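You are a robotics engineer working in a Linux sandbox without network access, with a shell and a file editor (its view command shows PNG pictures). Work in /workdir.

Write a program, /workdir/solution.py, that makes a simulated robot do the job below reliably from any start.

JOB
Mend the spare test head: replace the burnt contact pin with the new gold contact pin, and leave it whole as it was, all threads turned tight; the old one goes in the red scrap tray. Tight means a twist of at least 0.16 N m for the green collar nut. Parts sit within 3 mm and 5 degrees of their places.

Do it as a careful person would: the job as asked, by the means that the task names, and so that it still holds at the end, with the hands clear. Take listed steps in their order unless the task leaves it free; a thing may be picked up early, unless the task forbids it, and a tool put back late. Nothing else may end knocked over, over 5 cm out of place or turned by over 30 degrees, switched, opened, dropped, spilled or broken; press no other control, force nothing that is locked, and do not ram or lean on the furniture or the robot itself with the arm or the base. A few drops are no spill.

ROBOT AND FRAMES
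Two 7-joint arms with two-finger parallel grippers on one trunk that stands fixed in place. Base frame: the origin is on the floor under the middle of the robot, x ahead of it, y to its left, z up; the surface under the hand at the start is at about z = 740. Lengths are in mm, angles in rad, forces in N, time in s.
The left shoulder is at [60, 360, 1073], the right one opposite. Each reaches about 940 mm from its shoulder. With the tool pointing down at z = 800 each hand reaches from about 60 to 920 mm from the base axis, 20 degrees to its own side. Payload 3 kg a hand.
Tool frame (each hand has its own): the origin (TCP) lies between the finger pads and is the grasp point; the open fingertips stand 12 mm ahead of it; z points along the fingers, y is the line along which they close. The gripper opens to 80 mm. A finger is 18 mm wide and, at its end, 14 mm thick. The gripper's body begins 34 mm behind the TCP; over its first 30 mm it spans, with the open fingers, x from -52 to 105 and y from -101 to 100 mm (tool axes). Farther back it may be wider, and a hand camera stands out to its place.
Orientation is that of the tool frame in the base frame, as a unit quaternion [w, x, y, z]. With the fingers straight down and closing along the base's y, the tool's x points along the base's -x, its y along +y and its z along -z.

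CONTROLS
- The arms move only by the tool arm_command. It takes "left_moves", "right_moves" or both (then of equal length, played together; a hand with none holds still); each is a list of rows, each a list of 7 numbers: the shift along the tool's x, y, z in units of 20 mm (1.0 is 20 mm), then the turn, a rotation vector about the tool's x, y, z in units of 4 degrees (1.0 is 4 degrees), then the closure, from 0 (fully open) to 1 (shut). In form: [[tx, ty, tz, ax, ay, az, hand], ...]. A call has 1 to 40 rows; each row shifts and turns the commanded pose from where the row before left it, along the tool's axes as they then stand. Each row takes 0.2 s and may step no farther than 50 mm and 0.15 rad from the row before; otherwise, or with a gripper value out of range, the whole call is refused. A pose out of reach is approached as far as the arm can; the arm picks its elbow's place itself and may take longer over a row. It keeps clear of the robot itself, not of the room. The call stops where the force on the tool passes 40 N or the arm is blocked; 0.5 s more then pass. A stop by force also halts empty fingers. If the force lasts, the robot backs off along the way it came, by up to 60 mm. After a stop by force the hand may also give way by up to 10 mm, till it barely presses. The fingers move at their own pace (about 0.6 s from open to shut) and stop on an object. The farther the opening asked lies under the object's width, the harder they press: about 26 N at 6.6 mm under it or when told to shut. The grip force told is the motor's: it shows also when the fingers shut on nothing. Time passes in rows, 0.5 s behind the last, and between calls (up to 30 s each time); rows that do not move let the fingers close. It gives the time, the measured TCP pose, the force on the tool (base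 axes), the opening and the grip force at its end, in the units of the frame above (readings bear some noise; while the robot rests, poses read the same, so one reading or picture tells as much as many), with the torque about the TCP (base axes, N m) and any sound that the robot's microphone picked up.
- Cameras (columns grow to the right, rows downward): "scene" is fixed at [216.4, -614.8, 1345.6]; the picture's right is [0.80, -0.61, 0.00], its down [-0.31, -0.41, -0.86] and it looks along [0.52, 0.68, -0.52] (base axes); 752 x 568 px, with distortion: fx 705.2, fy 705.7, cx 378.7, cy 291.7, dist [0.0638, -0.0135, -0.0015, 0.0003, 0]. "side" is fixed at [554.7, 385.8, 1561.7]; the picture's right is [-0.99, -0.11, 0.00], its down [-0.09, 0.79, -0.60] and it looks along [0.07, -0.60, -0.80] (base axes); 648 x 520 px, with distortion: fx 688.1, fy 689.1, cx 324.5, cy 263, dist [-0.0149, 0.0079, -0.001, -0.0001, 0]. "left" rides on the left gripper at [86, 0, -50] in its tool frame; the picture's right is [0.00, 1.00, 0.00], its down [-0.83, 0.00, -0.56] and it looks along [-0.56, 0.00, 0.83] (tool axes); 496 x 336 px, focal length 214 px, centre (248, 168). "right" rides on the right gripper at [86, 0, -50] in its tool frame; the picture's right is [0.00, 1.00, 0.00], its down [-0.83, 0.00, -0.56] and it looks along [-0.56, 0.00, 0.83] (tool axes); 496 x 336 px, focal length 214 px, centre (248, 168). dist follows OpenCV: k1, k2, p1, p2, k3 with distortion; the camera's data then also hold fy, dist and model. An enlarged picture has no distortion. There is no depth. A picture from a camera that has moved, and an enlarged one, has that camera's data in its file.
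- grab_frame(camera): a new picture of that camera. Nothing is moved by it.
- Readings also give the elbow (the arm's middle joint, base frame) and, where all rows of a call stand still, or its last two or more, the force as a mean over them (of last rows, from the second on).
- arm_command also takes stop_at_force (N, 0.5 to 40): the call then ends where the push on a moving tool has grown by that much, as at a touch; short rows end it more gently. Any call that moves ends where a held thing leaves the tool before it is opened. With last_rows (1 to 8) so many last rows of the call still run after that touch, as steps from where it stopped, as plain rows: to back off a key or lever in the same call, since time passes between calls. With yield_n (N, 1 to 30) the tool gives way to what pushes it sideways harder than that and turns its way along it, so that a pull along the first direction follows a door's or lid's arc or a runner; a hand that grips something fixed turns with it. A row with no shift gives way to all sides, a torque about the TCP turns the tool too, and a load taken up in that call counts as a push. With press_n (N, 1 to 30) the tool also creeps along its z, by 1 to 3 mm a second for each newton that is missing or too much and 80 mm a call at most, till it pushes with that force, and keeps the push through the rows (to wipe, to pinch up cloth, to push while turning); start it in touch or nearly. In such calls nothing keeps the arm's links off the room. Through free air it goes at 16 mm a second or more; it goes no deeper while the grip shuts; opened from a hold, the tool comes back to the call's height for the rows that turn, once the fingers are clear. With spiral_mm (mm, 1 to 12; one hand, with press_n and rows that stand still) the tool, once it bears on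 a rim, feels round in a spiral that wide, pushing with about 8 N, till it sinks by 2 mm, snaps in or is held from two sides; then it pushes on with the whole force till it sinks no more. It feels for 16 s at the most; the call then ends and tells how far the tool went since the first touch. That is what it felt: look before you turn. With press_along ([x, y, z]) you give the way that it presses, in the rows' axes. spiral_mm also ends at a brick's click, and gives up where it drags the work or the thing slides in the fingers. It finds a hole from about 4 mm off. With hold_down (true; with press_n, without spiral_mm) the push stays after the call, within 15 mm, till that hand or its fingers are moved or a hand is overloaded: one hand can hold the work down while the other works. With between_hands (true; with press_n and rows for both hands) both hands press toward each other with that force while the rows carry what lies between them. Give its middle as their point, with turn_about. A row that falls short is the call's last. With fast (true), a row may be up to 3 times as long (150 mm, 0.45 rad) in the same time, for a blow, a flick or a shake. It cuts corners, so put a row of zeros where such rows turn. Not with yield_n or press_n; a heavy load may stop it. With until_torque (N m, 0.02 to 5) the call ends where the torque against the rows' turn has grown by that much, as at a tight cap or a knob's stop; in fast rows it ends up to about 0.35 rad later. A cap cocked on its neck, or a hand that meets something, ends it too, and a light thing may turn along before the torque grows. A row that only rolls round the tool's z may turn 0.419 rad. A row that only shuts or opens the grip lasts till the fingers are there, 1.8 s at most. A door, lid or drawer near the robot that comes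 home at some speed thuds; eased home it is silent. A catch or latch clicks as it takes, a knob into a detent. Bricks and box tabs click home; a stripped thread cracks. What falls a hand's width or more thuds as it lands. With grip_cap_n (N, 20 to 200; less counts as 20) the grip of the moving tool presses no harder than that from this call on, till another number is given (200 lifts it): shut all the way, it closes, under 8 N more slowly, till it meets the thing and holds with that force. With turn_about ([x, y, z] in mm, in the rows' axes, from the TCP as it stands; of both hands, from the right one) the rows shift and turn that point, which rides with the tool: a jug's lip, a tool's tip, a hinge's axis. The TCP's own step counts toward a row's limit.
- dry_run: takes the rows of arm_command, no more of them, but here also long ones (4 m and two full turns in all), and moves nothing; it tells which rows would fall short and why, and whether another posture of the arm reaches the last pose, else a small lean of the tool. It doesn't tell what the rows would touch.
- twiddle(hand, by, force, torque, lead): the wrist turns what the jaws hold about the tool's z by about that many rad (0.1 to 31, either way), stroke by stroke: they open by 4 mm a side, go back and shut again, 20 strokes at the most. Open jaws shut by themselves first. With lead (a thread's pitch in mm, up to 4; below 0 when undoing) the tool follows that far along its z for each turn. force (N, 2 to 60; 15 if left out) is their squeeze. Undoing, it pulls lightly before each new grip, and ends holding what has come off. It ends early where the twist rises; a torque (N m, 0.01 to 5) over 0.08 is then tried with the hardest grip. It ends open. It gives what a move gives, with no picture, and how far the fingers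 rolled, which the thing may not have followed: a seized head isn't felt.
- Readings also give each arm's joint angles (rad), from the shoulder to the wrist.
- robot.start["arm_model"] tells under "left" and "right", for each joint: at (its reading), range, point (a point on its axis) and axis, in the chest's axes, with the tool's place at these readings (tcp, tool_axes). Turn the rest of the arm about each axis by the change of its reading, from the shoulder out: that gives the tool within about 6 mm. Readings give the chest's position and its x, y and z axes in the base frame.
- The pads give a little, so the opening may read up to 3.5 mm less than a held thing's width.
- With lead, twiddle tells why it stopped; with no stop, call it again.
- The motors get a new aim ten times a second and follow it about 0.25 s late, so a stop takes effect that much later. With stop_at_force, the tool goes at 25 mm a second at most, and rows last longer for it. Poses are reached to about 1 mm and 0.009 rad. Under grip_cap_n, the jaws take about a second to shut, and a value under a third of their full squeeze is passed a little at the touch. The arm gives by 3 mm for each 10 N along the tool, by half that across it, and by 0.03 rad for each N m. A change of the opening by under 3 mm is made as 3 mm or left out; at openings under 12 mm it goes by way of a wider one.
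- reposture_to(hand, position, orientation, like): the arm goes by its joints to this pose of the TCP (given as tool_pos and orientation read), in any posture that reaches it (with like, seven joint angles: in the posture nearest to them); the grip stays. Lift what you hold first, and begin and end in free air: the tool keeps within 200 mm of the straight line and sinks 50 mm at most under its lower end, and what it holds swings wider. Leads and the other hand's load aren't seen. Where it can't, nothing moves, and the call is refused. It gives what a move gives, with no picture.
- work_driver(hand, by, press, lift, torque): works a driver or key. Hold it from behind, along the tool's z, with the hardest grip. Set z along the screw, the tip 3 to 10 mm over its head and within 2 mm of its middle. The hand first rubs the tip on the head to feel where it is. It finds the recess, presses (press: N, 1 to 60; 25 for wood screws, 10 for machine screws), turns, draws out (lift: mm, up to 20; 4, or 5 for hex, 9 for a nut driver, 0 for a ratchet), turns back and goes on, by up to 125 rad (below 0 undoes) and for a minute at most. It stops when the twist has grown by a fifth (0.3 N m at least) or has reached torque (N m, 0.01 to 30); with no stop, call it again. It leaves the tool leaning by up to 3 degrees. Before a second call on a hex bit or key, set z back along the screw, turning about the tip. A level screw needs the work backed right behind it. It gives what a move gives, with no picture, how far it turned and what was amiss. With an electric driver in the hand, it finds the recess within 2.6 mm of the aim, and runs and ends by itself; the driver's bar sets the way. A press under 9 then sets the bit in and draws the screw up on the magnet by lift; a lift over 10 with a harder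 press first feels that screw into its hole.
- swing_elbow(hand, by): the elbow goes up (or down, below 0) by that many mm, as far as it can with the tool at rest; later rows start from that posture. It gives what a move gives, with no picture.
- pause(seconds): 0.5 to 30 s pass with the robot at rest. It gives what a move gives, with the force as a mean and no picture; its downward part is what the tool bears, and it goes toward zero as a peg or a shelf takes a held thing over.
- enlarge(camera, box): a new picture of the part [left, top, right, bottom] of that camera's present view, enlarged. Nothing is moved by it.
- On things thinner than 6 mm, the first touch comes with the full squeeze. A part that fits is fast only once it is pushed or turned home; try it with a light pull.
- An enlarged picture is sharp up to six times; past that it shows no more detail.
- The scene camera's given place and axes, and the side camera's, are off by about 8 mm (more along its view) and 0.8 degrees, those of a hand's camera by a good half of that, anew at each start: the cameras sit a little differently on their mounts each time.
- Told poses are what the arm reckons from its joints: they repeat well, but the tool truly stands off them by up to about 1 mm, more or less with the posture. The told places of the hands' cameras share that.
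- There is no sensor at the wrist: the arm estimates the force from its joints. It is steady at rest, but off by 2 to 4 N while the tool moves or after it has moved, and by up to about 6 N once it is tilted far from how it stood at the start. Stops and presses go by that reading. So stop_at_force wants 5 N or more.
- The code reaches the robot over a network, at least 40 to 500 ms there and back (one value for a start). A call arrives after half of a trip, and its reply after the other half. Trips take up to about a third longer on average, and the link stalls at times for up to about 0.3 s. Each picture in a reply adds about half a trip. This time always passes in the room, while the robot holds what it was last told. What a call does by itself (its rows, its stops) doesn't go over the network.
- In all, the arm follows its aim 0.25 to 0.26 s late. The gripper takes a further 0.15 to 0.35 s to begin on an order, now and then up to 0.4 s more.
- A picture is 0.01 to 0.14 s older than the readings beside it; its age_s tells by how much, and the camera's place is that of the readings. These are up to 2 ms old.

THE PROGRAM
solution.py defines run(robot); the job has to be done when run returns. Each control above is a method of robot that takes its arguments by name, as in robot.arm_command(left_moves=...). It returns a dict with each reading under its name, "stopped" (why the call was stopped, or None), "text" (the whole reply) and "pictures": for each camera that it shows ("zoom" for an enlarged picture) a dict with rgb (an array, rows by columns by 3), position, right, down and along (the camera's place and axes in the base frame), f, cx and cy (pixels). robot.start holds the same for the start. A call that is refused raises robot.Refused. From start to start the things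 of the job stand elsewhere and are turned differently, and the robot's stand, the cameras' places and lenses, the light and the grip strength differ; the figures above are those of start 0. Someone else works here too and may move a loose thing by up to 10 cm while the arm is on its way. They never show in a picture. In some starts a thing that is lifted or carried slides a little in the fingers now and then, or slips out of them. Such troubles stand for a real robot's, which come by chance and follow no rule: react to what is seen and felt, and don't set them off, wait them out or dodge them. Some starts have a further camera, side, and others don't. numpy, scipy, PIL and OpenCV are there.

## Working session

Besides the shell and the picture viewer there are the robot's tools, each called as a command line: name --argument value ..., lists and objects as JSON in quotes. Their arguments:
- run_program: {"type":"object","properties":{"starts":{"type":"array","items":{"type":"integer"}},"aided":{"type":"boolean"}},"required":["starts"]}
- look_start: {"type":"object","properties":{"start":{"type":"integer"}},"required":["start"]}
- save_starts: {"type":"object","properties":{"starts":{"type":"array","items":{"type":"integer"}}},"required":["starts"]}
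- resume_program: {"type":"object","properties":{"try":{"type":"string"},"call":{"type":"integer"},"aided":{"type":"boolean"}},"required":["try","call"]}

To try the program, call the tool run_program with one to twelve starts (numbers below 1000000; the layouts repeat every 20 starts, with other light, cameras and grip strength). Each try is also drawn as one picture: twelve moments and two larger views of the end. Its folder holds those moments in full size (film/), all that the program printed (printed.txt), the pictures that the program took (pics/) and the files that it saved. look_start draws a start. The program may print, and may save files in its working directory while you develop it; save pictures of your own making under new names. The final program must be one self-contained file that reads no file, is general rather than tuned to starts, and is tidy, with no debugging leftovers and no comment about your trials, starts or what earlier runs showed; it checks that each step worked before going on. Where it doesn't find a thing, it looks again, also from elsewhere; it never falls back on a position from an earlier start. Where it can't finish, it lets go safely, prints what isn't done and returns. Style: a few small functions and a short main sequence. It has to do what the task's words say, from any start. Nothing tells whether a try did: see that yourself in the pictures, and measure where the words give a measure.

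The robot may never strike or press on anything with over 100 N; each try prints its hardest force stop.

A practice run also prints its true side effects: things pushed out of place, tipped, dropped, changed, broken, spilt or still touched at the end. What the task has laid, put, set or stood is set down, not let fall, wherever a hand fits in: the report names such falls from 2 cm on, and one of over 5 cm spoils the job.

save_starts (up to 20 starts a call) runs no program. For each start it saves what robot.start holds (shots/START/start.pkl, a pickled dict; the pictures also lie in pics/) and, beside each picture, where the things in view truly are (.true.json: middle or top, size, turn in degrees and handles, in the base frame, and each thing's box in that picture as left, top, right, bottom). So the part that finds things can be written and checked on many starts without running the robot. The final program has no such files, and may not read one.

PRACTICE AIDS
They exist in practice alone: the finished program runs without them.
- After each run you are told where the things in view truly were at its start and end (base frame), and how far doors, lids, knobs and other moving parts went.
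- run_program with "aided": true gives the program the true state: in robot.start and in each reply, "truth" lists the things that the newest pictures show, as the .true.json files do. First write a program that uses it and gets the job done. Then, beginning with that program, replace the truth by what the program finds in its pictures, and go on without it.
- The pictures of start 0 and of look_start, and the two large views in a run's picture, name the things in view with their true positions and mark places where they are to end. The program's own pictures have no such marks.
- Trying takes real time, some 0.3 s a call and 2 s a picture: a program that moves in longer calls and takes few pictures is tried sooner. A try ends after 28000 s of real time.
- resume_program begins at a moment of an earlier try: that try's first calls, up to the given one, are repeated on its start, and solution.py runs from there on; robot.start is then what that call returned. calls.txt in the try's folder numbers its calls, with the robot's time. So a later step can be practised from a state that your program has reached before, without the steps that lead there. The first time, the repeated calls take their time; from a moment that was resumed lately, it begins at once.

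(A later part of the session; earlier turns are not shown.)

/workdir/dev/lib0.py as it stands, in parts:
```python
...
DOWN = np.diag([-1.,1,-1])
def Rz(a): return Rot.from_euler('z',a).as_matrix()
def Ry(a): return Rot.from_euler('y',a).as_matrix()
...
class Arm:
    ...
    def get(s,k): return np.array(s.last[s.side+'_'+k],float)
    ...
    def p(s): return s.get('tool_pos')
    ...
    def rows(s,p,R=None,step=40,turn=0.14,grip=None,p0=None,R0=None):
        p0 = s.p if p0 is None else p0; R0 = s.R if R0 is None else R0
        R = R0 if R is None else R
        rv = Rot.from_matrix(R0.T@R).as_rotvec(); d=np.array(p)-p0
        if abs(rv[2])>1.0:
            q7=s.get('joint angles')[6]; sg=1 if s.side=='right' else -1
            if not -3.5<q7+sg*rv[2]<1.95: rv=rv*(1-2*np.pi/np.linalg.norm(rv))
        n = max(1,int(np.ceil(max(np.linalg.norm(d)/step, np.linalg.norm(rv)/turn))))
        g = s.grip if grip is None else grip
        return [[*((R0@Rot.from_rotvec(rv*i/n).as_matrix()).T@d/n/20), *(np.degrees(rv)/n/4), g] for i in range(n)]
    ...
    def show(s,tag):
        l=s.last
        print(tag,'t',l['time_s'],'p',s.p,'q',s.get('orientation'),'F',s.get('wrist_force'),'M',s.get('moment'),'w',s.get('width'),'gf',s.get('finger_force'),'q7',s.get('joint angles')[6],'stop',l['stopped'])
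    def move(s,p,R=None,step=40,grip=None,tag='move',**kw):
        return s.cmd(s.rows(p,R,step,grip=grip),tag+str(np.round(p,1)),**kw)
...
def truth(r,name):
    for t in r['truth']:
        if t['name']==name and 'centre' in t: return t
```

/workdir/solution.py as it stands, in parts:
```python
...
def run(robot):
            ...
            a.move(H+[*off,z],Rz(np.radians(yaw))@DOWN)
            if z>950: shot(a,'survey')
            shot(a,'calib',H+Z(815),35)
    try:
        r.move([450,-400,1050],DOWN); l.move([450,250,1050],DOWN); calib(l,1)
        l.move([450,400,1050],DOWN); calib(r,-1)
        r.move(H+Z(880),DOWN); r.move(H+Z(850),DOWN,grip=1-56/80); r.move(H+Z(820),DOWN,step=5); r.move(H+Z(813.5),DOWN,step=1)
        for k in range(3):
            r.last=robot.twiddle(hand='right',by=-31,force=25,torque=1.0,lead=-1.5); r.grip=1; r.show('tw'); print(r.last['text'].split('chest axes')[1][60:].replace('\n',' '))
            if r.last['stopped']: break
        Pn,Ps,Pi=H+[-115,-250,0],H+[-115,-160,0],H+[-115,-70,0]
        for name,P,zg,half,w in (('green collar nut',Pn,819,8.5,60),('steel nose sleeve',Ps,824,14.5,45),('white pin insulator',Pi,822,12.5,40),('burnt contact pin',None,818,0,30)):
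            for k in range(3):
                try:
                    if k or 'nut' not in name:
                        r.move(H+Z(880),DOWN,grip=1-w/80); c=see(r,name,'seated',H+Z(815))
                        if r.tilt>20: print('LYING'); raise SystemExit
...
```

View /workdir/start0/pics/000_scene.png

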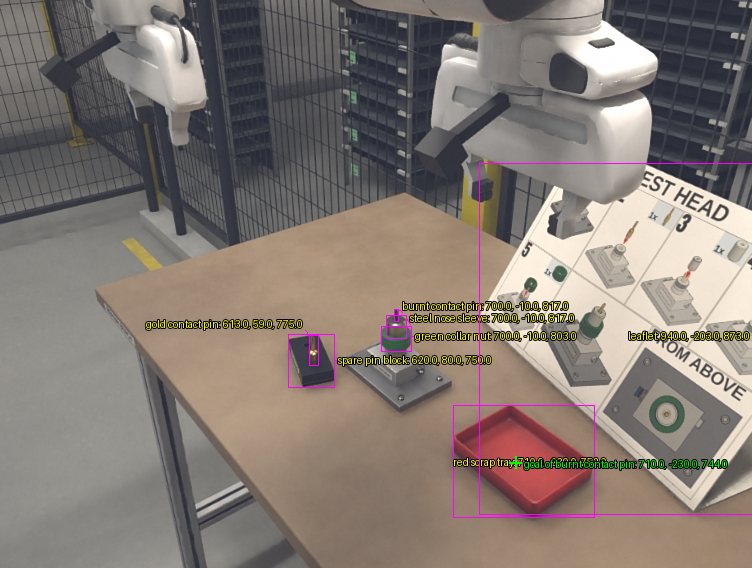

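```bash
cd /workdir; ls runs/011_start1 runs/011_start1/film; cat runs/011_start1/printed.txt | cut -c1-200 | head -150; cat shots/0/pics/*scene.true.json 2>/dev/null | head -80; ls shots/0 shots/0/*
```

```text
runs/011_start1:
calls.txt
data.pkl
film
film.png
pics
printed.txt
solution.py

runs/011_start1/film:
00_0s.png
01_16s.png
02_38s.png
03_49s.png
04_147s.png
05_166s.png
06_197s.png
07_221s.png
08_266s.png
09_297s.png
10_400s.png
11_428s.png
move[ 450 -400 1050] (6 rows r 1.9 [449.6, -399.9, 1049.6] [2, -2, 0] F [0.6, 0.2, -0.1] Mz 0.04 w 80.1 
move[ 450  250 1050] (6 rows l 3.8 [450.2, 249.7, 1050.2] [-2, -2, 0] F [1.7, -0.6, 0.5] Mz -0.17 w 80.1 
move[560.   0. 980.] (8 rows l 6.0 [559.5, 0.0, 979.6] [4, 2, 0] F [-1.0, 0.8, 2.1] Mz -0.08 w 80.1 
move[610. -60. 920.] (3 rows l 7.9 [610.3, -59.5, 920.0] [2, 2, 2] F [1.0, 0.0, 2.7] Mz -0.2 w 80.1 
move[630. -60. 890.] (37 row l 16.5 [629.4, -60.4, 891.4] [-7, 0, 1429] F [-0.3, -0.4, 0.9] Mz -0.14 w 80.1 
move[650. -60. 880.] (35 row l 24.5 [650.3, -59.7, 881.0] [-2, 0, 6] F [-0.5, 2.0, 0.5] Mz -0.19 w 80.1 
move[630. -60. 890.] (9 rows l 27.2 [630.3, -60.3, 889.9] [-2, 2, -1228] F [-0.7, 0.1, 1.1] Mz -0.18 w 80.1 
move[ 450  400 1050] (13 row l 30.8 [449.7, 399.5, 1051.2] [0, -4, -4] F [0.5, -0.4, 1.6] Mz -0.2 w 80.1 
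move[ 560. -120.  980.] (8 r r 33.3 [560.4, -120.3, 979.3] [-2, 2, 0] F [-0.2, -1.0, -0.1] Mz -0.15 w 80.1 
move[610. -60. 920.] (3 rows r 35.1 [610.0, -59.8, 920.6] [-2, 2, 0] F [0.4, -1.0, 0.6] Mz -0.06 w 80.1 
move[630. -60. 890.] (9 rows r 37.9 [630.4, -60.4, 890.4] [2, 2, 1223] F [-0.6, 0.5, 1.1] Mz -0.07 w 80.1 
move[650. -60. 880.] (9 rows r 40.6 [649.8, -59.7, 879.4] [4, -4, -4] F [-0.9, -0.1, -0.7] Mz -0.08 w 80.1 
move[630. -60. 890.] (9 rows r 43.4 [629.9, -59.3, 890.1] [4, 0, -1220] F [0.9, 0.2, -0.8] Mz -0.03 w 80.1 
move[650. -60. 880.] (9 rows r 46.2 [649.8, -59.9, 880.1] [-6, 4, 6] F [0.4, 0.8, 0.1] Mz -0.07 w 80.1 
move[650. -60. 850.] (1 rows r 47.6 [650.1, -60.6, 849.9] [2, -2, 2] F [0.3, -0.1, 0.1] Mz 0.06 w 56.0 
move[650. -60. 820.] (6 rows r 49.5 [649.9, -60.3, 819.7] [2, -2, -6] F [0.2, 0.0, 0.6] Mz -0.04 w 56.0 
move[650.  -60.  813.5] (7 r r 51.6 [650.4, -59.9, 813.9] [-4, 2, -2] F [0.3, -0.3, 1.3] Mz -0.01 w 56.0 
tw                           r 119.5 [649.7, -60.1, 817.7] [9, -9, -1915] F [0.0, -0.1, -0.1] Mz -0.12 w 60.2 
s rolled: -16.93 strokes: 6
tw                           r 137.1 [649.3, -59.9, 823.8] [12, -9, -1915] F [-1.4, 0.2, -1.4] Mz 0.04 w 39.2 it has come off its thread and is still held
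s rolled: -3.142 strokes: 2 stopped: it has come off its thread and is still held
move[649.3 -59.9 880. ] (10  r 139.8 [649.2, -60.4, 879.8] [12, -9, -1915] F [0.2, -1.0, -0.7] Mz -0.17 w 39.2 
      see held green collar nut [650.0, -60.0, 869.0] tilt 1 rel [0.8, 0.4, -10.8]
move[ 535.  -310.   879.8] ( r 147.2 [535.7, -309.6, 879.9] [-2, 0, 10] F [0.8, -0.4, -0.1] Mz -0.07 w 39.2 
move[ 535. -310.  780.] (3 r r 148.7 [535.5, -310.6, 779.6] [4, 2, -8] F [-1.3, -0.5, 0.6] Mz 0.08 w 39.2 
      see held green collar nut [536.0, -310.0, 768.0] tilt 1 rel [0.5, 0.6, -11.6]
move[ 535.  -310.   756.1] ( r 152.8 [535.7, -310.1, 759.7] [4, 2, 0] F [-0.2, -0.8, 1.8] Mz -0.02 w 39.2 stopped in row 16 (right hand): the force on the tool changed by as mu
jaw60.0 (1 rows, 1.3s real)  r 154.1 [535.6, -310.0, 759.7] [-2, -6, 0] F [-0.4, -0.7, 1.8] Mz -0.1 w 60.2 
move[ 535. -310.  880.] (4 r r 155.6 [535.3, -310.9, 880.8] [4, 0, 0] F [-0.2, -0.5, 0.2] Mz 0.05 w 60.2 
move[650. -60. 880.] (7 rows r 157.7 [649.9, -60.0, 877.1] [-4, 6, 4] F [0.2, 0.2, 0.2] Mz -0.04 w 45.4 
      see seated steel nose sleeve [650.0, -60.0, 817.0] tilt 0 rel [0.1, 0.0, -60.1]
move[650. -60. 830.] (5 rows r 159.7 [649.6, -59.4, 831.8] [6, -2, -4] F [-0.3, -0.1, 1.1] Mz -0.1 w 45.4 
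move[650. -60. 824.] (6 rows r 161.6 [650.2, -60.1, 823.1] [-6, 0, 4] F [-0.8, 0.1, 1.4] Mz -0.09 w 45.4 
jaw0.0 (1 rows, 1.6s real)   r 163.2 [650.4, -60.1, 824.2] [-4, 0, 2] F [-1.2, 0.1, 3.3] Mz -0.13 w 24.9 
move[650.4 -60.1 880. ] (10  r 165.9 [650.4, -60.4, 879.3] [-6, 2, 2] F [0.4, -0.3, -0.5] Mz -0.11 w 24.9 
      see held steel nose sleeve [650.0, -60.0, 872.0] tilt 0 rel [-0.4, 0.4, -7.3]
move[ 535.  -220.   879.3] ( r 168.1 [534.7, -219.2, 878.6] [2, -4, 2] F [1.3, -0.1, -1.2] Mz -0.2 w 24.9 
move[ 535. -220.  780.] (3 r r 169.6 [534.9, -220.0, 780.3] [0, 2, 4] F [1.0, 0.0, 0.2] Mz -0.02 w 24.9 
      see held steel nose sleeve [535.0, -221.0, 773.0] tilt 0 rel [0.1, -1.0, -7.3]
move[ 535.  -220.   757.8] ( r 173.8 [535.3, -220.8, 762.1] [0, 2, -6] F [-0.5, 0.7, 0.4] Mz 0.0 w 24.9 stopped in row 16 (right hand): the force on the tool changed by as mu
jaw45.0 (1 rows, 1.4s real)  r 175.1 [535.3, -220.8, 762.1] [0, 2, -6] F [-0.2, 0.7, 0.2] Mz 0.01 w 45.1 
move[ 535. -220.  880.] (3 r r 176.3 [534.3, -219.9, 879.5] [2, -4, 4] F [-1.1, -0.2, 0.1] Mz -0.06 w 45.1 
move[650. -60. 880.] (5 rows r 178.0 [650.8, -60.2, 879.7] [-6, 4, 2] F [-0.3, -0.2, 0.3] Mz -0.12 w 40.0 
      see seated white pin insulator [650.0, -60.0, 815.0] tilt 0 rel [-0.8, 0.2, -64.7]
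move[650. -60. 828.] (6 rows r 180.2 [649.8, -59.3, 828.4] [6, -4, -8] F [0.3, -0.2, 1.2] Mz -0.05 w 40.0 
move[650. -60. 822.] (5 rows r 181.9 [649.9, -59.5, 821.5] [-2, 2, 2] F [0.4, -0.1, 0.4] Mz -0.08 w 40.0 
jaw0.0 (1 rows, 1.1s real)   r 183.2 [649.9, -59.5, 821.4] [-2, 2, 2] F [0.4, -0.1, 0.4] Mz -0.11 w 18.5 
move[649.9 -59.5 880. ] (10  r 186.0 [650.1, -60.0, 881.0] [-2, 2, 2] F [-0.3, -0.5, 0.0] Mz -0.14 w 18.5 
      see held white pin insulator [650.0, -60.0, 874.0] tilt 0 rel [-0.1, 0.0, -7.0]
move[ 535. -130.  881.] (4 r r 188.0 [535.1, -129.9, 880.9] [-2, 2, 0] F [-1.1, 0.7, 0.9] Mz 0.07 w 18.5 
move[ 535. -130.  780.] (3 r r 189.4 [535.2, -129.5, 779.6] [0, -2, 4] F [0.9, -0.5, 0.9] Mz -0.01 w 18.5 
      see held white pin insulator [535.0, -130.0, 773.0] tilt 0 rel [-0.2, -0.5, -6.6]
move[ 535.  -130.   755.1] ( r 193.9 [535.6, -130.1, 759.2] [4, 0, 2] F [0.3, -0.1, 1.4] Mz 0.0 w 18.5 stopped in row 17 (right hand): the force on the tool changed by as mu
jaw40.0 (1 rows, 1.0s real)  r 195.2 [535.6, -130.1, 759.2] [4, 2, 2] F [0.4, -0.1, 1.1] Mz -0.01 w 39.5 
move[ 535. -130.  880.] (4 r r 196.8 [534.0, -128.9, 880.3] [-2, 2, -6] F [0.9, -1.1, 0.5] Mz -0.1 w 39.5 
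move[650. -60. 880.] (4 rows r 198.3 [649.9, -60.0, 879.9] [-2, 2, -2] F [-0.7, -0.6, 0.3] Mz 0.09 w 29.4 
      see seated burnt contact pin [650.0, -60.0, 817.0] tilt 0 rel [0.1, 0.0, -62.9]
move[650. -60. 824.] (6 rows r 200.5 [650.4, -59.9, 824.4] [0, -2, -2] F [-0.4, -1.1, 0.9] Mz 0.03 w 29.4 
move[650. -60. 818.] (5 rows r 202.2 [650.6, -60.2, 817.2] [0, -2, 6] F [-0.8, -1.2, 1.0] Mz -0.14 w 29.4 
jaw0.0 (1 rows, 0.9s real)   r 203.4 [650.6, -60.2, 817.2] [0, -2, 6] F [-0.7, -1.2, 0.9] Mz -0.14 w 11.2 
move[650.6 -60.2 880. ] (11  r 206.3 [649.8, -59.9, 880.5] [0, -2, 6] F [0.3, 0.0, -0.4] Mz -0.21 w 11.2 
      see held burnt contact pin [649.0, -60.0, 880.0] tilt 0 rel [-0.8, -0.1, -0.5]
      see wide red scrap tray [660.0, -280.0, 752.0] tilt 0 rel [10.2, -220.1, -128.5]
move[ 660. -280.  850.] (6 r r 208.8 [659.8, -280.8, 849.6] [6, -4, 2] F [0.0, 0.0, -0.6] Mz -0.04 w 11.2 
      see wide red scrap tray [660.0, -280.0, 752.0] tilt 0 rel [0.2, 0.8, -97.6]
move[ 660. -280.  785.] (2 r r 210.2 [659.9, -279.7, 784.9] [-6, 0, 2] F [-0.7, -1.2, 1.3] Mz -0.05 w 11.2 
      see held burnt contact pin [659.0, -280.0, 785.0] tilt 0 rel [-0.9, -0.3, 0.1]
move[ 660. -280.  768.] (12  r 213.2 [660.0, -279.8, 773.3] [-6, 2, 2] F [0.6, 0.1, 1.0] Mz -0.1 w 11.2 stopped in row 10 (right hand): the force on the tool changed by as mu
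jaw40.0 (1 rows, 1.0s real)  r 214.4 [660.0, -279.8, 773.3] [-6, 2, -6] F [0.3, 0.3, 1.0] Mz -0.07 w 40.0 
move[ 660. -280.  900.] (4 r r 215.9 [660.0, -281.3, 899.7] [6, 2, 0] F [-0.9, -0.4, -0.5] Mz -0.1 w 40.0 
      see wide burnt contact pin [659.0, -280.0, 773.0] tilt 0 rel [-1.0, 1.3, -126.7]
move[ 450 -350  950] (6 rows r 218.1 [450.3, -349.6, 949.8] [2, -6, 0] F [0.2, -1.2, -0.3] Mz -0.08 w 40.0 
      see wide gold contact pin [687.0, 71.0, 775.0] tilt 0 rel [237.3, -328.5, -276.2]
move[667.  71. 900.] (11 row l 221.3 [665.7, 72.0, 898.6] [6, 8, -4] F [-0.6, 1.6, 1.9] Mz -0.16 w 35.0 
      see wide gold contact pin [687.0, 71.0, 775.0] tilt 0 rel [21.3, -1.0, -123.6]
move[687.  71. 824.] (2 rows l 222.7 [686.9, 69.7, 824.0] [-4, -2, 6] F [-0.6, 2.8, 0.4] Mz -0.18 w 35.0 
      see near gold contact pin [687.0, 71.0, 775.0] tilt 0 rel [0.1, 1.3, -49.0]
move[687.  71. 782.] (6 rows l 224.9 [687.3, 71.2, 781.5] [-4, -4, -4] F [0.9, 2.2, 1.4] Mz -0.22 w 35.0 
move[687.  71. 776.] (4 rows l 226.4 [687.3, 71.9, 775.6] [4, 4, -4] F [-1.1, 1.6, -0.4] Mz -0.13 w 35.0 
jaw0.0 (1 rows, 1.3s real)   l 227.8 [687.3, 72.0, 775.6] [4, 4, 6] F [-1.1, 0.3, 0.2] Mz -0.17 w 11.2 
      see held gold contact pin [687.0, 72.0, 776.0] tilt 1 rel [-0.3, 0.0, 0.4]
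move[687.  71. 885.] (8 rows l 230.4 [686.9, 70.3, 885.5] [4, 2, -4] F [-1.2, 1.1, -0.4] Mz -0.23 w 11.2 
      see held gold contact pin [687.0, 70.0, 885.0] tilt 1 rel [0.1, -0.3, -0.5]
move[650. -60. 885.] (4 rows l 232.2 [649.6, -60.0, 885.2] [-2, -2, -2] F [-0.4, 2.1, 1.8] Mz -0.28 w 11.2 
      see held gold contact pin [649.0, -61.0, 885.0] tilt 1 rel [-0.6, -1.0, -0.2]
move[650.6 -60.  839.2] (24  l 238.3 [650.3, -60.0, 840.1] [-2, -2, -2] F [-0.4, 0.4, 1.6] Mz -0.07 w 11.2 
move[650.6 -60.  835.2] (5 r l 240.0 [650.1, -60.2, 834.9] [-2, -2, -2] F [0.1, 0.4, 2.2] Mz -0.06 w 11.2 
move[650.6 -60.  814.7] (14  l 243.4 [650.7, -60.0, 817.7] [-2, -2, 6] F [-1.9, 2.1, 3.6] Mz -0.2 w 11.2 
jaw30.0 (1 rows, 1.3s real)  l 245.2 [650.6, -60.0, 817.7] [-2, -2, 6] F [-0.9, 1.0, -0.3] Mz -0.2 w 30.2 
move[650. -60. 880.] (4 rows l 246.7 [650.0, -60.5, 877.7] [4, 6, -2] F [0.9, -0.1, 1.2] Mz -0.24 w 30.2 
      see seated gold contact pin [650.0, -60.0, 817.0] tilt 0 rel [0.0, 0.5, -60.7]
move[ 450  400 1000] (13 row l 250.2 [449.2, 400.3, 997.8] [-2, -6, -2] F [-0.2, 2.1, 1.0] Mz -0.06 w 30.2 
move[ 515. -130.  900.] (6 r r 252.1 [513.8, -129.9, 899.9] [-2, 0, -2] F [-1.0, -0.7, 0.1] Mz -0.06 w 40.0 
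      see wide white pin insulator [535.0, -130.0, 753.0] tilt 0 rel [21.2, -0.1, -146.9]
move[ 535. -130.  808.] (3 r r 253.7 [535.1, -130.5, 807.7] [-2, 6, 8] F [0.0, 0.5, 0.0] Mz 0.02 w 40.0 
      see near white pin insulator [535.0, -130.0, 753.0] tilt 0 rel [-0.1, 0.5, -54.7]
move[ 535. -130.  766.] (6 r r 256.0 [534.9, -129.6, 766.5] [4, 0, -2] F [-0.3, 0.0, 0.7] Mz -0.02 w 40.0 
move[ 535. -130.  760.] (5 r r 257.7 [534.5, -129.9, 759.9] [4, 0, -2] F [-0.6, 0.7, 0.5] Mz -0.02 w 40.0 
jaw0.0 (1 rows, 1.3s real)   r 259.0 [534.6, -129.9, 759.9] [4, 0, -2] F [-0.5, 0.7, 0.4] Mz -0.03 w 18.5 
      see held white pin insulator [535.0, -130.0, 753.0] tilt 0 rel [0.4, -0.1, -6.9]
move[ 535. -130.  885.] (9 r r 261.8 [535.1, -129.8, 884.8] [0, 4, -4] F [0.1, -1.1, 0.3] Mz -0.09 w 18.5 
      see held white pin insulator [536.0, -129.0, 878.0] tilt 0 rel [0.9, 0.8, -6.8]
move[650. -60. 885.] (4 rows r 263.6 [649.6, -60.0, 885.8] [-8, -4, -2] F [-0.8, 0.2, -0.3] Mz -0.13 w 18.5 
      see held white pin insulator [650.0, -60.0, 878.0] tilt 1 rel [0.4, 0.0, -7.8]
move[649.6 -60.  873.8] (6 r r 266.0 [649.5, -59.2, 874.1] [0, 2, 4] F [0.3, 0.3, 0.2] Mz -0.09 w 18.5 
move[649.6 -60.  869.8] (5 r r 267.7 [649.9, -60.9, 869.2] [8, -4, 4] F [0.4, 0.0, 0.9] Mz -0.02 w 18.5 
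move[649.6 -60.  819.3] (34  r 275.4 [649.9, -60.3, 822.1] [0, 2, -4] F [-0.4, -1.1, 1.1] Mz -0.2 w 18.5 stopped in row 34 (right hand): the force on the tool changed by as mu
jaw35.0 (1 rows, 1.4s real)  r 276.7 [649.9, -60.3, 822.1] [0, 2, -4] F [0.0, -1.1, 0.7] Mz -0.22 w 35.6 
move[650. -60. 880.] (3 rows r 278.0 [649.5, -60.2, 879.6] [0, 4, -4] F [-0.4, -0.3, 0.2] Mz 0.01 w 35.6 
      see seated white pin insulator [651.0, -61.0, 815.0] tilt 0 rel [1.5, -0.8, -64.6]
move[ 515. -220.  900.] (6 r r 280.2 [515.4, -220.4, 900.0] [2, -8, 2] F [0.3, 0.2, -1.1] Mz -0.04 w 44.5 
      see wide steel nose sleeve [535.0, -221.0, 755.0] tilt 0 rel [19.6, -0.6, -145.0]
move[ 535. -221.  810.] (3 r r 281.7 [535.0, -221.4, 810.1] [-4, 4, 0] F [-0.4, 1.4, 0.4] Mz -0.03 w 44.5 
      see near steel nose sleeve [535.0, -221.0, 755.0] tilt 0 rel [0.0, 0.4, -55.1]
move[ 535. -221.  768.] (6 r r 283.9 [534.7, -221.2, 768.6] [-4, 4, 0] F [-0.2, -0.4, 1.4] Mz -0.06 w 44.5 
move[ 535. -221.  762.] (5 r r 285.6 [535.2, -220.7, 761.1] [4, -2, 0] F [0.0, 0.0, 0.8] Mz 0.01 w 44.5 
jaw0.0 (1 rows, 2.0s real)   r 287.6 [535.3, -220.6, 761.1] [4, -2, 0] F [-0.2, 0.0, 0.9] Mz 0.03 w 24.9 
      see held steel nose sleeve [535.0, -221.0, 755.0] tilt 0 rel [-0.3, -0.4, -6.1]
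move[ 535. -221.  885.] (9 r r 290.4 [534.9, -220.8, 885.6] [4, -2, 0] F [1.0, 0.0, -0.9] Mz -0.19 w 24.9 
      see held steel nose sleeve [535.0, -221.0, 879.0] tilt 0 rel [0.1, -0.2, -6.6]
move[650. -60. 885.] (5 rows r 292.4 [649.8, -59.4, 884.8] [-6, -4, 0] F [-1.4, -0.3, 0.4] Mz -0.18 w 24.9 
      see held steel nose sleeve [649.0, -60.0, 877.0] tilt 1 rel [-0.8, -0.6, -7.8]
move[650.8 -60.  873.8] (6 r r 294.8 [650.6, -60.3, 874.2] [-2, 6, -2] F [-1.0, 0.4, 0.0] Mz -0.07 w 24.9 
move[650.8 -60.  869.8] (5 r r 296.5 [651.2, -59.9, 868.9] [4, 0, 0] F [-0.5, 0.2, 0.5] Mz -0.08 w 24.9 
move[650.8 -60.  821.3] (32  r 303.6 [651.4, -60.1, 823.2] [2, -6, 0] F [-0.9, -0.8, 3.8] Mz -0.07 w 24.9 
jaw42.0 (1 rows, 2.5s real)  r 305.3 [651.4, -60.2, 823.1] [0, -6, -2] F [0.0, 0.2, -0.1] Mz -0.08 w 42.0 
move[650. -60. 880.] (3 rows r 306.6 [649.8, -59.3, 878.5] [-6, 0, 8] F [-0.1, 0.9, 0.2] Mz -0.16 w 42.0 
      see seated steel nose sleeve [651.0, -60.0, 817.0] tilt 0 rel [1.2, -0.7, -61.5]
move[ 515. -310.  900.] (8 r r 309.2 [513.8, -309.8, 899.1] [4, 0, 2] F [-0.1, 0.8, 0.0] Mz -0.13 w 59.9 
      see wide green collar nut [536.0, -311.0, 749.0] tilt 0 rel [22.2, -1.2, -150.1]
move[ 536.  -311.   807.5] ( r 310.8 [536.5, -311.1, 808.0] [0, 4, 0] F [-0.6, -0.4, 0.9] Mz -0.14 w 59.9 
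      see near green collar nut [536.0, -311.0, 749.0] tilt 0 rel [-0.5, 0.1, -59.0]
move[ 536.  -311.   765.5] ( r 312.9 [535.6, -311.1, 765.0] [0, 2, 0] F [-0.2, 0.0, 0.9] Mz -0.01 w 59.9 
move[ 536.  -311.   759.5] ( r 314.5 [536.0, -311.1, 759.6] [-4, -2, -6] F [-0.1, 0.7, 0.6] Mz 0.04 w 59.9 
jaw0.0 (1 rows, 2.1s real)   r 316.8 [536.0, -311.2, 759.6] [-4, -2, -6] F [-0.2, 0.6, 0.5] Mz 0.02 w 39.5 
      see held green collar nut [536.0, -311.0, 749.0] tilt 0 rel [0.0, 0.2, -10.6]
move[ 536. -311.  885.] (9 r r 319.6 [535.5, -311.1, 884.9] [2, 0, 4] F [-0.1, 0.0, 0.2] Mz -0.17 w 39.5 
      see held green collar nut [535.0, -311.0, 874.0] tilt 0 rel [-0.5, 0.1, -10.9]
move[650. -60. 885.] (7 rows r 322.0 [651.1, -60.9, 884.6] [2, 0, 2] F [-0.9, -0.8, -0.7] Mz -0.08 w 39.5 
      see held green collar nut [650.0, -60.0, 874.0] tilt 0 rel [-1.1, 0.9, -10.6]
move[651.1 -60.  860.6] (13  r 325.8 [650.5, -59.3, 862.0] [2, 0, -6] F [-0.3, -0.1, 1.0] Mz 0.06 w 39.5 
move[651.1 -60.  856.6] (6 r r 327.7 [651.2, -59.3, 856.6] [-4, -8, 4] F [-0.2, 0.0, 0.6] Mz 0.07 w 39.5 
move[651.1 -60.  810.6] (31  r 334.1 [650.8, -60.0, 818.3] [0, 0, -6] F [-0.2, -0.2, 0.9] Mz -0.19 w 39.2 stopped in row 28 (right hand): the force on the tool changed by as mu
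tw                           r 399.5 [649.8, -59.7, 814.1] [18, -7, -1765] F [-0.4, 0.9, 1.0] Mz -0.12 w 59.4 
s rolled: 17.453 strokes: 7
{'name': 'green collar nut', 'centre': [650.0, -60.0, 803.0], 'size': [40.0, 40.0, 17.0], 'yaw': 168.0, 'tilt': 0, 'foot_top_z': [795.0, 812.0]}
tw                           r 425.9 [649.7, -60.2, 813.9] [0, -10, 509] F [-0.1, -0.1, -1.1] Mz -0.18 w 60.5 the twist at the wrist rose to the torque asked for
s rolled: 1.518 strokes: 3 stopped: the twist at the wrist rose to the torque asked for
{'name': 'green collar nut', 'centre': [650.0, -60.0, 803.0], 'size': [40.0, 40.0, 17.0], 'yaw': 88.0, 'tilt': 0, 'foot_top_z': [794.0, 811.0]}
move[650. -60. 890.] (4 rows r 427.7 [649.8, -59.7, 889.4] [0, -10, 509] F [1.1, 0.5, 0.5] Mz -0.05 w 60.5 
{"time_s": 0.0, "things": [{"name": "gold contact pin", "centre": [613.0, 59.0, 775.0], "size": [12.0, 12.0, 59.0], "yaw": -109.0, "tilt": 0, "foot_top_z": [746.0, 805.0], "box": [309, 335, 318, 365]}, {"name": "steel nose sleeve", "centre": [700.0, -10.0, 817.0], "size": [29.0, 29.0, 29.0], "yaw": -90.0, "tilt": 0, "foot_top_z": [802.0, 831.0], "box": [386, 315, 406, 338]}, {"name": "green collar nut", "centre": [700.0, -10.0, 803.0], "size": [40.0, 40.0, 17.0], "yaw": -90.0, "tilt": 0, "foot_top_z": [794.0, 811.0], "box": [381, 326, 411, 351]}, {"name": "burnt contact pin", "centre": [700.0, -10.0, 817.0], "size": [12.0, 12.0, 59.0], "yaw": -90.0, "tilt": 0, "foot_top_z": [788.0, 847.0], "box": [394, 309, 398, 321]}, {"name": "red scrap tray", "top": [710.0, -230.0, 744.0], "size": [120.0, 90.0], "yaw": -90.0}, {"name": "red scrap tray", "centre": [710.0, -230.0, 752.0], "size": [130.0, 100.0, 24.0], "yaw": -90.0, "tilt": 0, "foot_top_z": [740.0, 764.0], "box": [453, 405, 594, 517]}, {"name": "spare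 pin block", "centre": [620.0, 80.0, 750.0], "size": [90.0, 44.0, 20.0], "yaw": -109.0, "tilt": 0, "foot_top_z": [740.0, 760.0], "box": [288, 334, 334, 387]}, {"name": "leaflet", "centre": [940.0, -203.0, 873.0], "size": [420.0, 193.0, 265.0], "yaw": -102.0, "tilt": 0, "foot_top_z": [740.0, 1005.0], "box": [479, 163, 772, 514]}]}shots/0/start.pkl

shots/0:
pics
start.pkl

shots/0/pics:
000_left.json
000_left.png
000_left.true.json
000_right.json
000_right.png
000_right.true.json
000_scene.json
000_scene.png
000_scene.true.json
000_side.json
000_side.png
000_side.true.json
```

```bash
cd /workdir; cat dev/showdata.py; python dev/showdata.py runs/011_start1/data.pkl 'survey|wide|near' 496; python - <<'E'
import pickle
for i in range(20):
    import json
    t=json.load(open(f'shots/{i}/pics/000_scene.true.json'))['things']
    d={x['name']:x for x in t if 'centre' in x}
    print(i,[ (k[:9],[int(c) for c in v['centre'][:2]],int(v['yaw'])) for k,v in d.items() if k[:4] in('gold','gree','red ','spar','leaf')])
E
```

```text
import sys,pickle,re,cv2,numpy as np
D=pickle.load(open(sys.argv[1],'rb')); pat=sys.argv[2]; w=int(sys.argv[3]) if len(sys.argv)>3 else 330; cols=1980//w
t=[]
for i,d in enumerate(D):
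    if re.search(pat,d['tag']):
        im=cv2.resize(d['pic']['rgb'],(w,w*336//496),interpolation=cv2.INTER_AREA); cv2.putText(im,f"{i} {d['tag']}",(2,12),0,0.45,(255,255,0),1); t.append(im)
while len(t)%cols: t.append(t[0]*0)
cv2.imwrite('/tmp/a.png',np.vstack([np.hstack(t[k:k+cols]) for k in range(0,len(t),cols)])[...,::-1])
0 [('gold cont', [613, 59], -109), ('green col', [700, -10], -90), ('red scrap', [710, -230], -90), ('spare pin', [620, 80], -109), ('leaflet', [940, -203], -102)]
1 [('gold cont', [687, 71], -98), ('green col', [650, -60], -90), ('spare pin', [690, 93], -98), ('red scrap', [660, -280], -90), ('leaflet', [871, -329], -97)]
2 [('gold cont', [661, 107], -129), ('green col', [600, -10], -90), ('red scrap', [610, -230], -90), ('spare pin', [675, 124], -129), ('leaflet', [831, -282], -93)]
3 [('gold cont', [516, 255], -83), ('green col', [550, 40], -90), ('spare pin', [513, 277], -83), ('leaflet', [773, -111], -85), ('red scrap', [560, -180], -90)]
4 [('gold cont', [630, 319], -109), ('green col', [600, 90], -90), ('spare pin', [638, 339], -109), ('red scrap', [610, -130], -90), ('leaflet', [798, -150], -85)]
5 [('gold cont', [578, 158], -120), ('green col', [600, 40], -90), ('spare pin', [590, 177], -120), ('red scrap', [610, -180], -90), ('leaflet', [856, -112], -86)]
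6 [('gold cont', [769, 120], -72), ('green col', [750, -60], -90), ('red scrap', [760, -280], -90), ('spare pin', [763, 141], -72)]
7 [('gold cont', [605, 168], -102), ('green col', [700, 40], -90), ('red scrap', [710, -180], -90), ('leaflet', [906, -143], -81), ('spare pin', [609, 189], -102)]
8 [('gold cont', [541, 311], -114), ('green col', [600, 90], -90), ('red scrap', [610, -130], -90), ('leaflet', [835, -86], -74), ('spare pin', [550, 331], -114)]
9 [('gold cont', [806, 114], -63), ('green col', [650, -60], -90), ('red scrap', [660, -280], -90), ('spare pin', [796, 133], -63)]
10 [('gold cont', [530, 156], -128), ('green col', [600, -60], -90), ('red scrap', [610, -280], -90), ('spare pin', [544, 173], -128), ('leaflet', [803, -287], -95)]
11 [('gold cont', [529, 319], -120), ('green col', [550, 90], -90), ('leaflet', [777, -142], -86), ('red scrap', [560, -130], -90), ('spare pin', [540, 338], -120)]
12 [('gold cont', [764, 148], -61), ('green col', [650, 40], -90), ('leaflet', [862, -173], -83), ('red scrap', [660, -180], -90), ('spare pin', [753, 168], -61)]
13 [('gold cont', [646, 274], -59), ('green col', [550, 90], -90), ('leaflet', [808, -50], -86), ('spare pin', [635, 293], -59), ('red scrap', [560, -130], -90)]
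14 [('gold cont', [613, 285], -104), ('green col', [550, 90], -90), ('red scrap', [560, -130], -90), ('spare pin', [618, 306], -104), ('leaflet', [776, -73], -76)]
15 [('gold cont', [821, 285], -78), ('green col', [700, 90], -90), ('red scrap', [710, -130], -90)]
16 [('gold cont', [495, 47], -118), ('green col', [600, -60], -90), ('leaflet', [774, -305], -89), ('red scrap', [610, -280], -90), ('spare pin', [506, 66], -118)]
17 [('gold cont', [538, 158], -96), ('green col', [550, -10], -90), ('spare pin', [541, 180], -96), ('leaflet', [818, -194], -87), ('red scrap', [560, -230], -90)]
18 [('gold cont', [487, 191], -130), ('green col', [600, 140], -90), ('leaflet', [779, -127], -91), ('red scrap', [610, -80], -90), ('spare pin', [501, 208], -130)]
19 [('gold cont', [659, 183], -113), ('green col', [650, -10], -90), ('red scrap', [660, -230], -90), ('spare pin', [668, 204], -113), ('leaflet', [863, -182], -86)]
```

View /tmp/a.png

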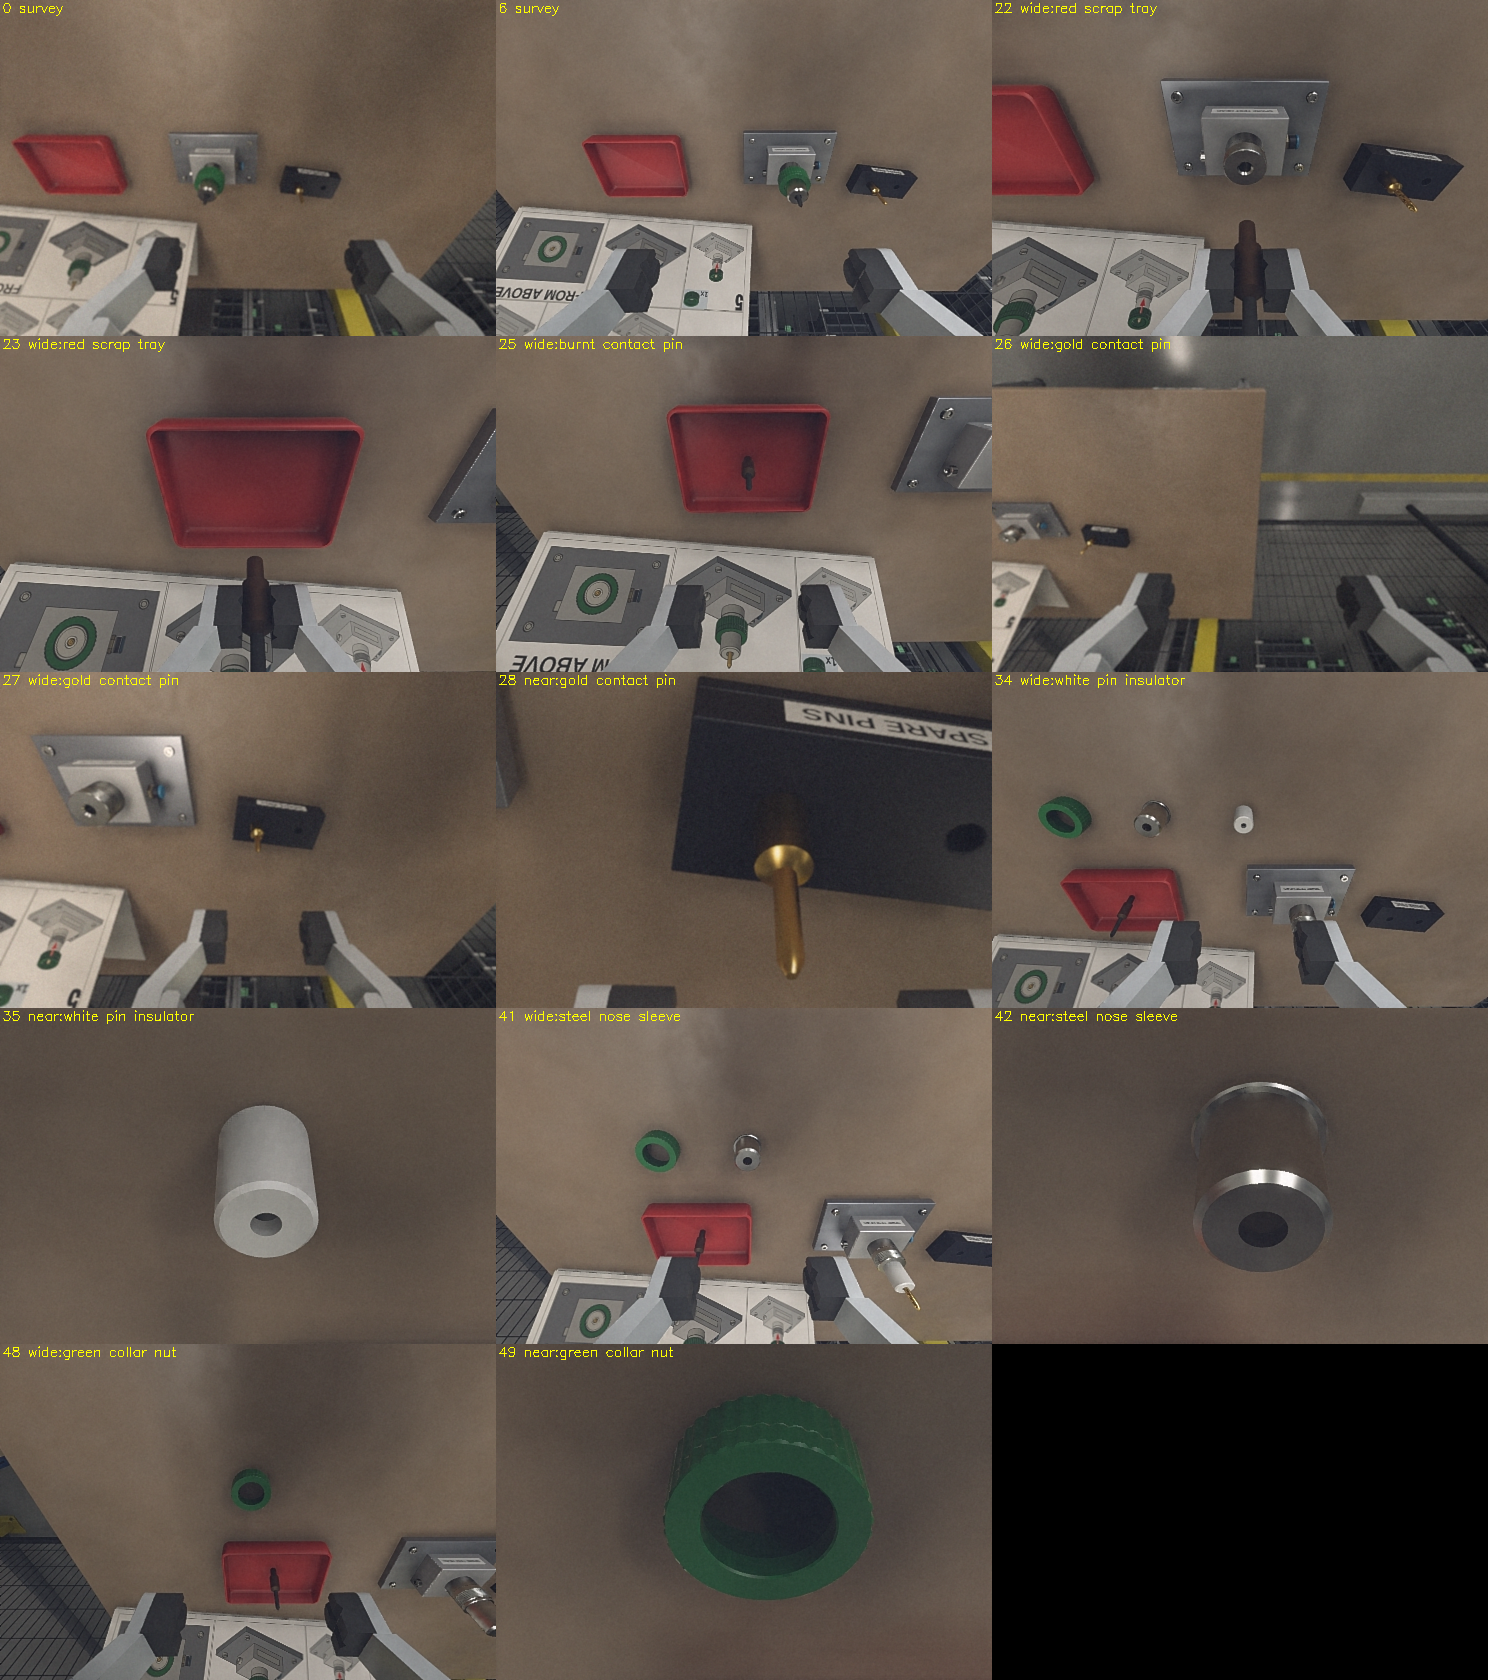

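```bash
cd /workdir; cat > dev/e8.py <<'E'
def run(robot):
    r=Arm(robot,'right'); l=Arm(robot,'left')
    def quiet(a):
        def show(tag):
            print('%-22s'%tag[:22],a.side[0],a.last['time_s'],a.p.tolist(),'F',a.get('wrist_force').tolist(),'Mz',a.get('moment')[2],'w',a.get('width'),'q',a.get('joint angles').round(2).tolist(),str(a.last['stopped'] or '')[:50])
        a.show=show
    quiet(r); quiet(l)
    print(robot.start['arm_model']['right'])
    H=np.array(truth(robot.start,'green collar nut')['centre'])*[1,1,0]
    Z=lambda z:np.array([0,0,z])
    l.move([350,480,1050],DOWN); r.move([450,-350,1000],DOWN)
    for rows in ([[-3,0,2,0,0,0,0]], [[-3,0,2,0,0,0,0],[-25,0,0,0,0,0,0],[0,0,2,0,0,0,0]], [[0,0,0,0,0,40,0]], [[0,0,0,0,0,-55,0]], [[0,35,0,0,0,0,0]]):
        d=robot.dry_run(right_moves=[[float(v) for v in x] for x in rows]); print({k:v for k,v in d.items() if k!='truth'})
    P=np.array([560,-400,0.])
    for lean in (0,15,25,35,45,-30,-45,-55,-65):
        R=Rz(np.pi if lean<0 else 0)@Ry(-np.radians(lean))@DOWN
        if lean==-30: r.move(P+Z(900),Rz(1.6)@DOWN); r.move(P+Z(900),Rz(np.pi)@DOWN)
        r.move(P+Z(850),R,grip=.6); top=752+max(15,105*np.sin(np.radians(lean))-34*np.cos(np.radians(lean)),-52*np.sin(np.radians(lean))-34*np.cos(np.radians(lean)))
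        r.move(P+Z(top),R); r.move(P+Z(top-40),R,step=1,stop_at_force=6,tag='LEAN %d '%lean); r.move(P+Z(850),R)
    r.move(P+Z(900),Rz(1.6)@DOWN); r.move(P+Z(900),DOWN)
    r.move(H+Z(880),DOWN); r.move(H+Z(850),DOWN,grip=1-56/80); r.move(H+Z(820),DOWN,step=5); r.move(H+Z(813.5),DOWN,step=1)
    for tq in (.16,.25,.35,.5,.7,1.0,1.4,2.0):
        r.last=robot.twiddle(hand='right',by=2,force=20,torque=tq,lead=1.5); r.grip=1-r.get('width')/80; r.show('tw %.2f'%tq); print(r.last['text'].split('chest axes')[1][60:].replace('\n',' '))
        print(truth(robot.grab_frame(camera='right'),'green collar nut'))
E
cat dev/lib0.py dev/e8.py > solution.py
```

```text
(no output)
```

run_program --starts '[0]' --aided true

```text
start 0: the program crashed; ended at 29 s after 18 calls; force stops 0; side effects: none; picture: runs/012_start0/film.png
truly, at the start (base frame, mm): gold contact pin middle [613.0, 59.0, 775.0], turned -109.0 degrees; steel nose sleeve middle [700.0, -10.0, 817.0], turned -90.0 degrees; green collar nut middle [700.0, -10.0, 803.0], turned -90.0 degrees; burnt contact pin middle [700.0, -10.0, 817.0], turned -90.0 degrees; red scrap tray top [710.0, -230.0, 744.0], turned -90.0 degrees; red scrap tray middle [710.0, -230.0, 752.0], turned -90.0 degrees; spare pin block middle [620.0, 80.0, 750.0], turned -109.0 degrees; leaflet middle [940.0, -203.0, 873.0], turned -102.0 degrees
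truly, at the end (base frame, mm): gold contact pin middle [613.0, 59.0, 775.0], turned -109.0 degrees; steel nose sleeve middle [700.0, -10.0, 817.0], turned -90.0 degrees; green collar nut middle [700.0, -10.0, 803.0], turned -90.0 degrees; burnt contact pin middle [700.0, -10.0, 817.0], turned -90.0 degrees; red scrap tray top [710.0, -230.0, 744.0], turned -90.0 degrees; red scrap tray middle [710.0, -230.0, 752.0], turned -90.0 degrees; leaflet middle [940.0, -203.0, 873.0], turned -102.0 degrees
-0.2, -0.9] Mz -0.12 w 31.6 q [-0.02, 0.26, -0.06, 2.39, 0.04, 0.5, -0.1] 
move[ 560. -400.  767. r 10.3 [560.7, -399.7, 766.8] F [0.1, -0.2, -0.1] Mz 0.01 w 31.6 q [-0.03, 0.48, -0.04, 2.35, 0.05, 0.3, -0.12] 
LEAN 0 [ 560. -400.  7 r 14.8 [560.2, -399.6, 751.6] F [0.1, -1.2, -0.6] Mz -0.05 w 31.6 q [-0.03, 0.52, -0.04, 2.34, 0.05, 0.27, -0.12] stopped in row 18 (right hand): the force on the t
move[ 560. -400.  850. r 16.3 [560.5, -401.0, 850.0] F [0.2, 0.2, -3.3] Mz -0.18 w 31.6 q [-0.03, 0.26, -0.05, 2.4, 0.04, 0.48, -0.11] 
move[ 560. -400.  850. r 17.8 [559.5, -400.1, 850.4] F [0.0, 1.0, -2.5] Mz 0.02 w 31.6 q [-0.07, 0.24, 0.0, 2.56, 0.12, 0.09, -0.18] 
move[ 560. -400.  767. r 19.3 [559.7, -399.2, 766.8] F [-0.6, 0.3, -0.9] Mz 0.01 w 31.6 q [-0.14, 0.5, 0.08, 2.49, 0.14, -0.1, -0.22] 
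LEAN 15 [ 560. -400.   r 23.5 [560.3, -399.3, 753.3] F [-0.9, -0.9, -1.4] Mz 0.1 w 31.6 q [-0.14, 0.54, 0.08, 2.47, 0.14, -0.13, -0.22] stopped in row 16 (right hand): the force on the t
move[ 560. -400.  850. r 25.1 [560.5, -401.2, 850.3] F [-0.1, -0.1, -2.2] Mz -0.06 w 31.6 q [-0.1, 0.24, 0.04, 2.55, 0.13, 0.09, -0.2] 
move[ 560. -400.  850. r 26.4 [560.1, -399.1, 849.0] F [-0.9, 0.9, -1.7] Mz 0.16 w 31.6 q [-0.3, 0.28, 0.26, 2.63, 0.2, -0.2, -0.28] 
move[ 560. -400.  767. r 27.9 [559.6, -399.9, 767.4] F [-1.0, 0.8, -0.9] Mz 0.07 w 31.6 q [-0.28, 0.56, 0.22, 2.54, 0.18, -0.4, -0.3] 
Traceback (most recent call last):
  File "solution.py", line 76, in run
    r.move(P+Z(top),R); r.move(P+Z(top-40),R,step=1,stop_at_force=6,tag='LEAN %d '%lean); r.move(P+Z(850),R)
                        ~~~~~~^^^^^^^^^^^^^^^^^^^^^^^^^^^^^^^^^^^^^^^^^^^^^^^^^^^^^^^^^^
  File "solution.py", line 38, in move
    return s.cmd(s.rows(p,R,step,grip=grip),tag+str(np.round(p,1)),**kw)
           ~~~~~^^^^^^^^^^^^^^^^^^^^^^^^^^^^^^^^^^^^^^^^^^^^^^^^^^^^^^^^
  File "solution.py", line 32, in cmd
    s.last = s.robot.arm_command(**{s.side+'_moves':rows},**kw); s.grip=rows[-1][6]
             ~~~~~~~~~~~~~~~~~~~^^^^^^^^^^^^^^^^^^^^^^^^^^^^^^^
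Refused: the rows must be a list of 1 to 40 entries
```

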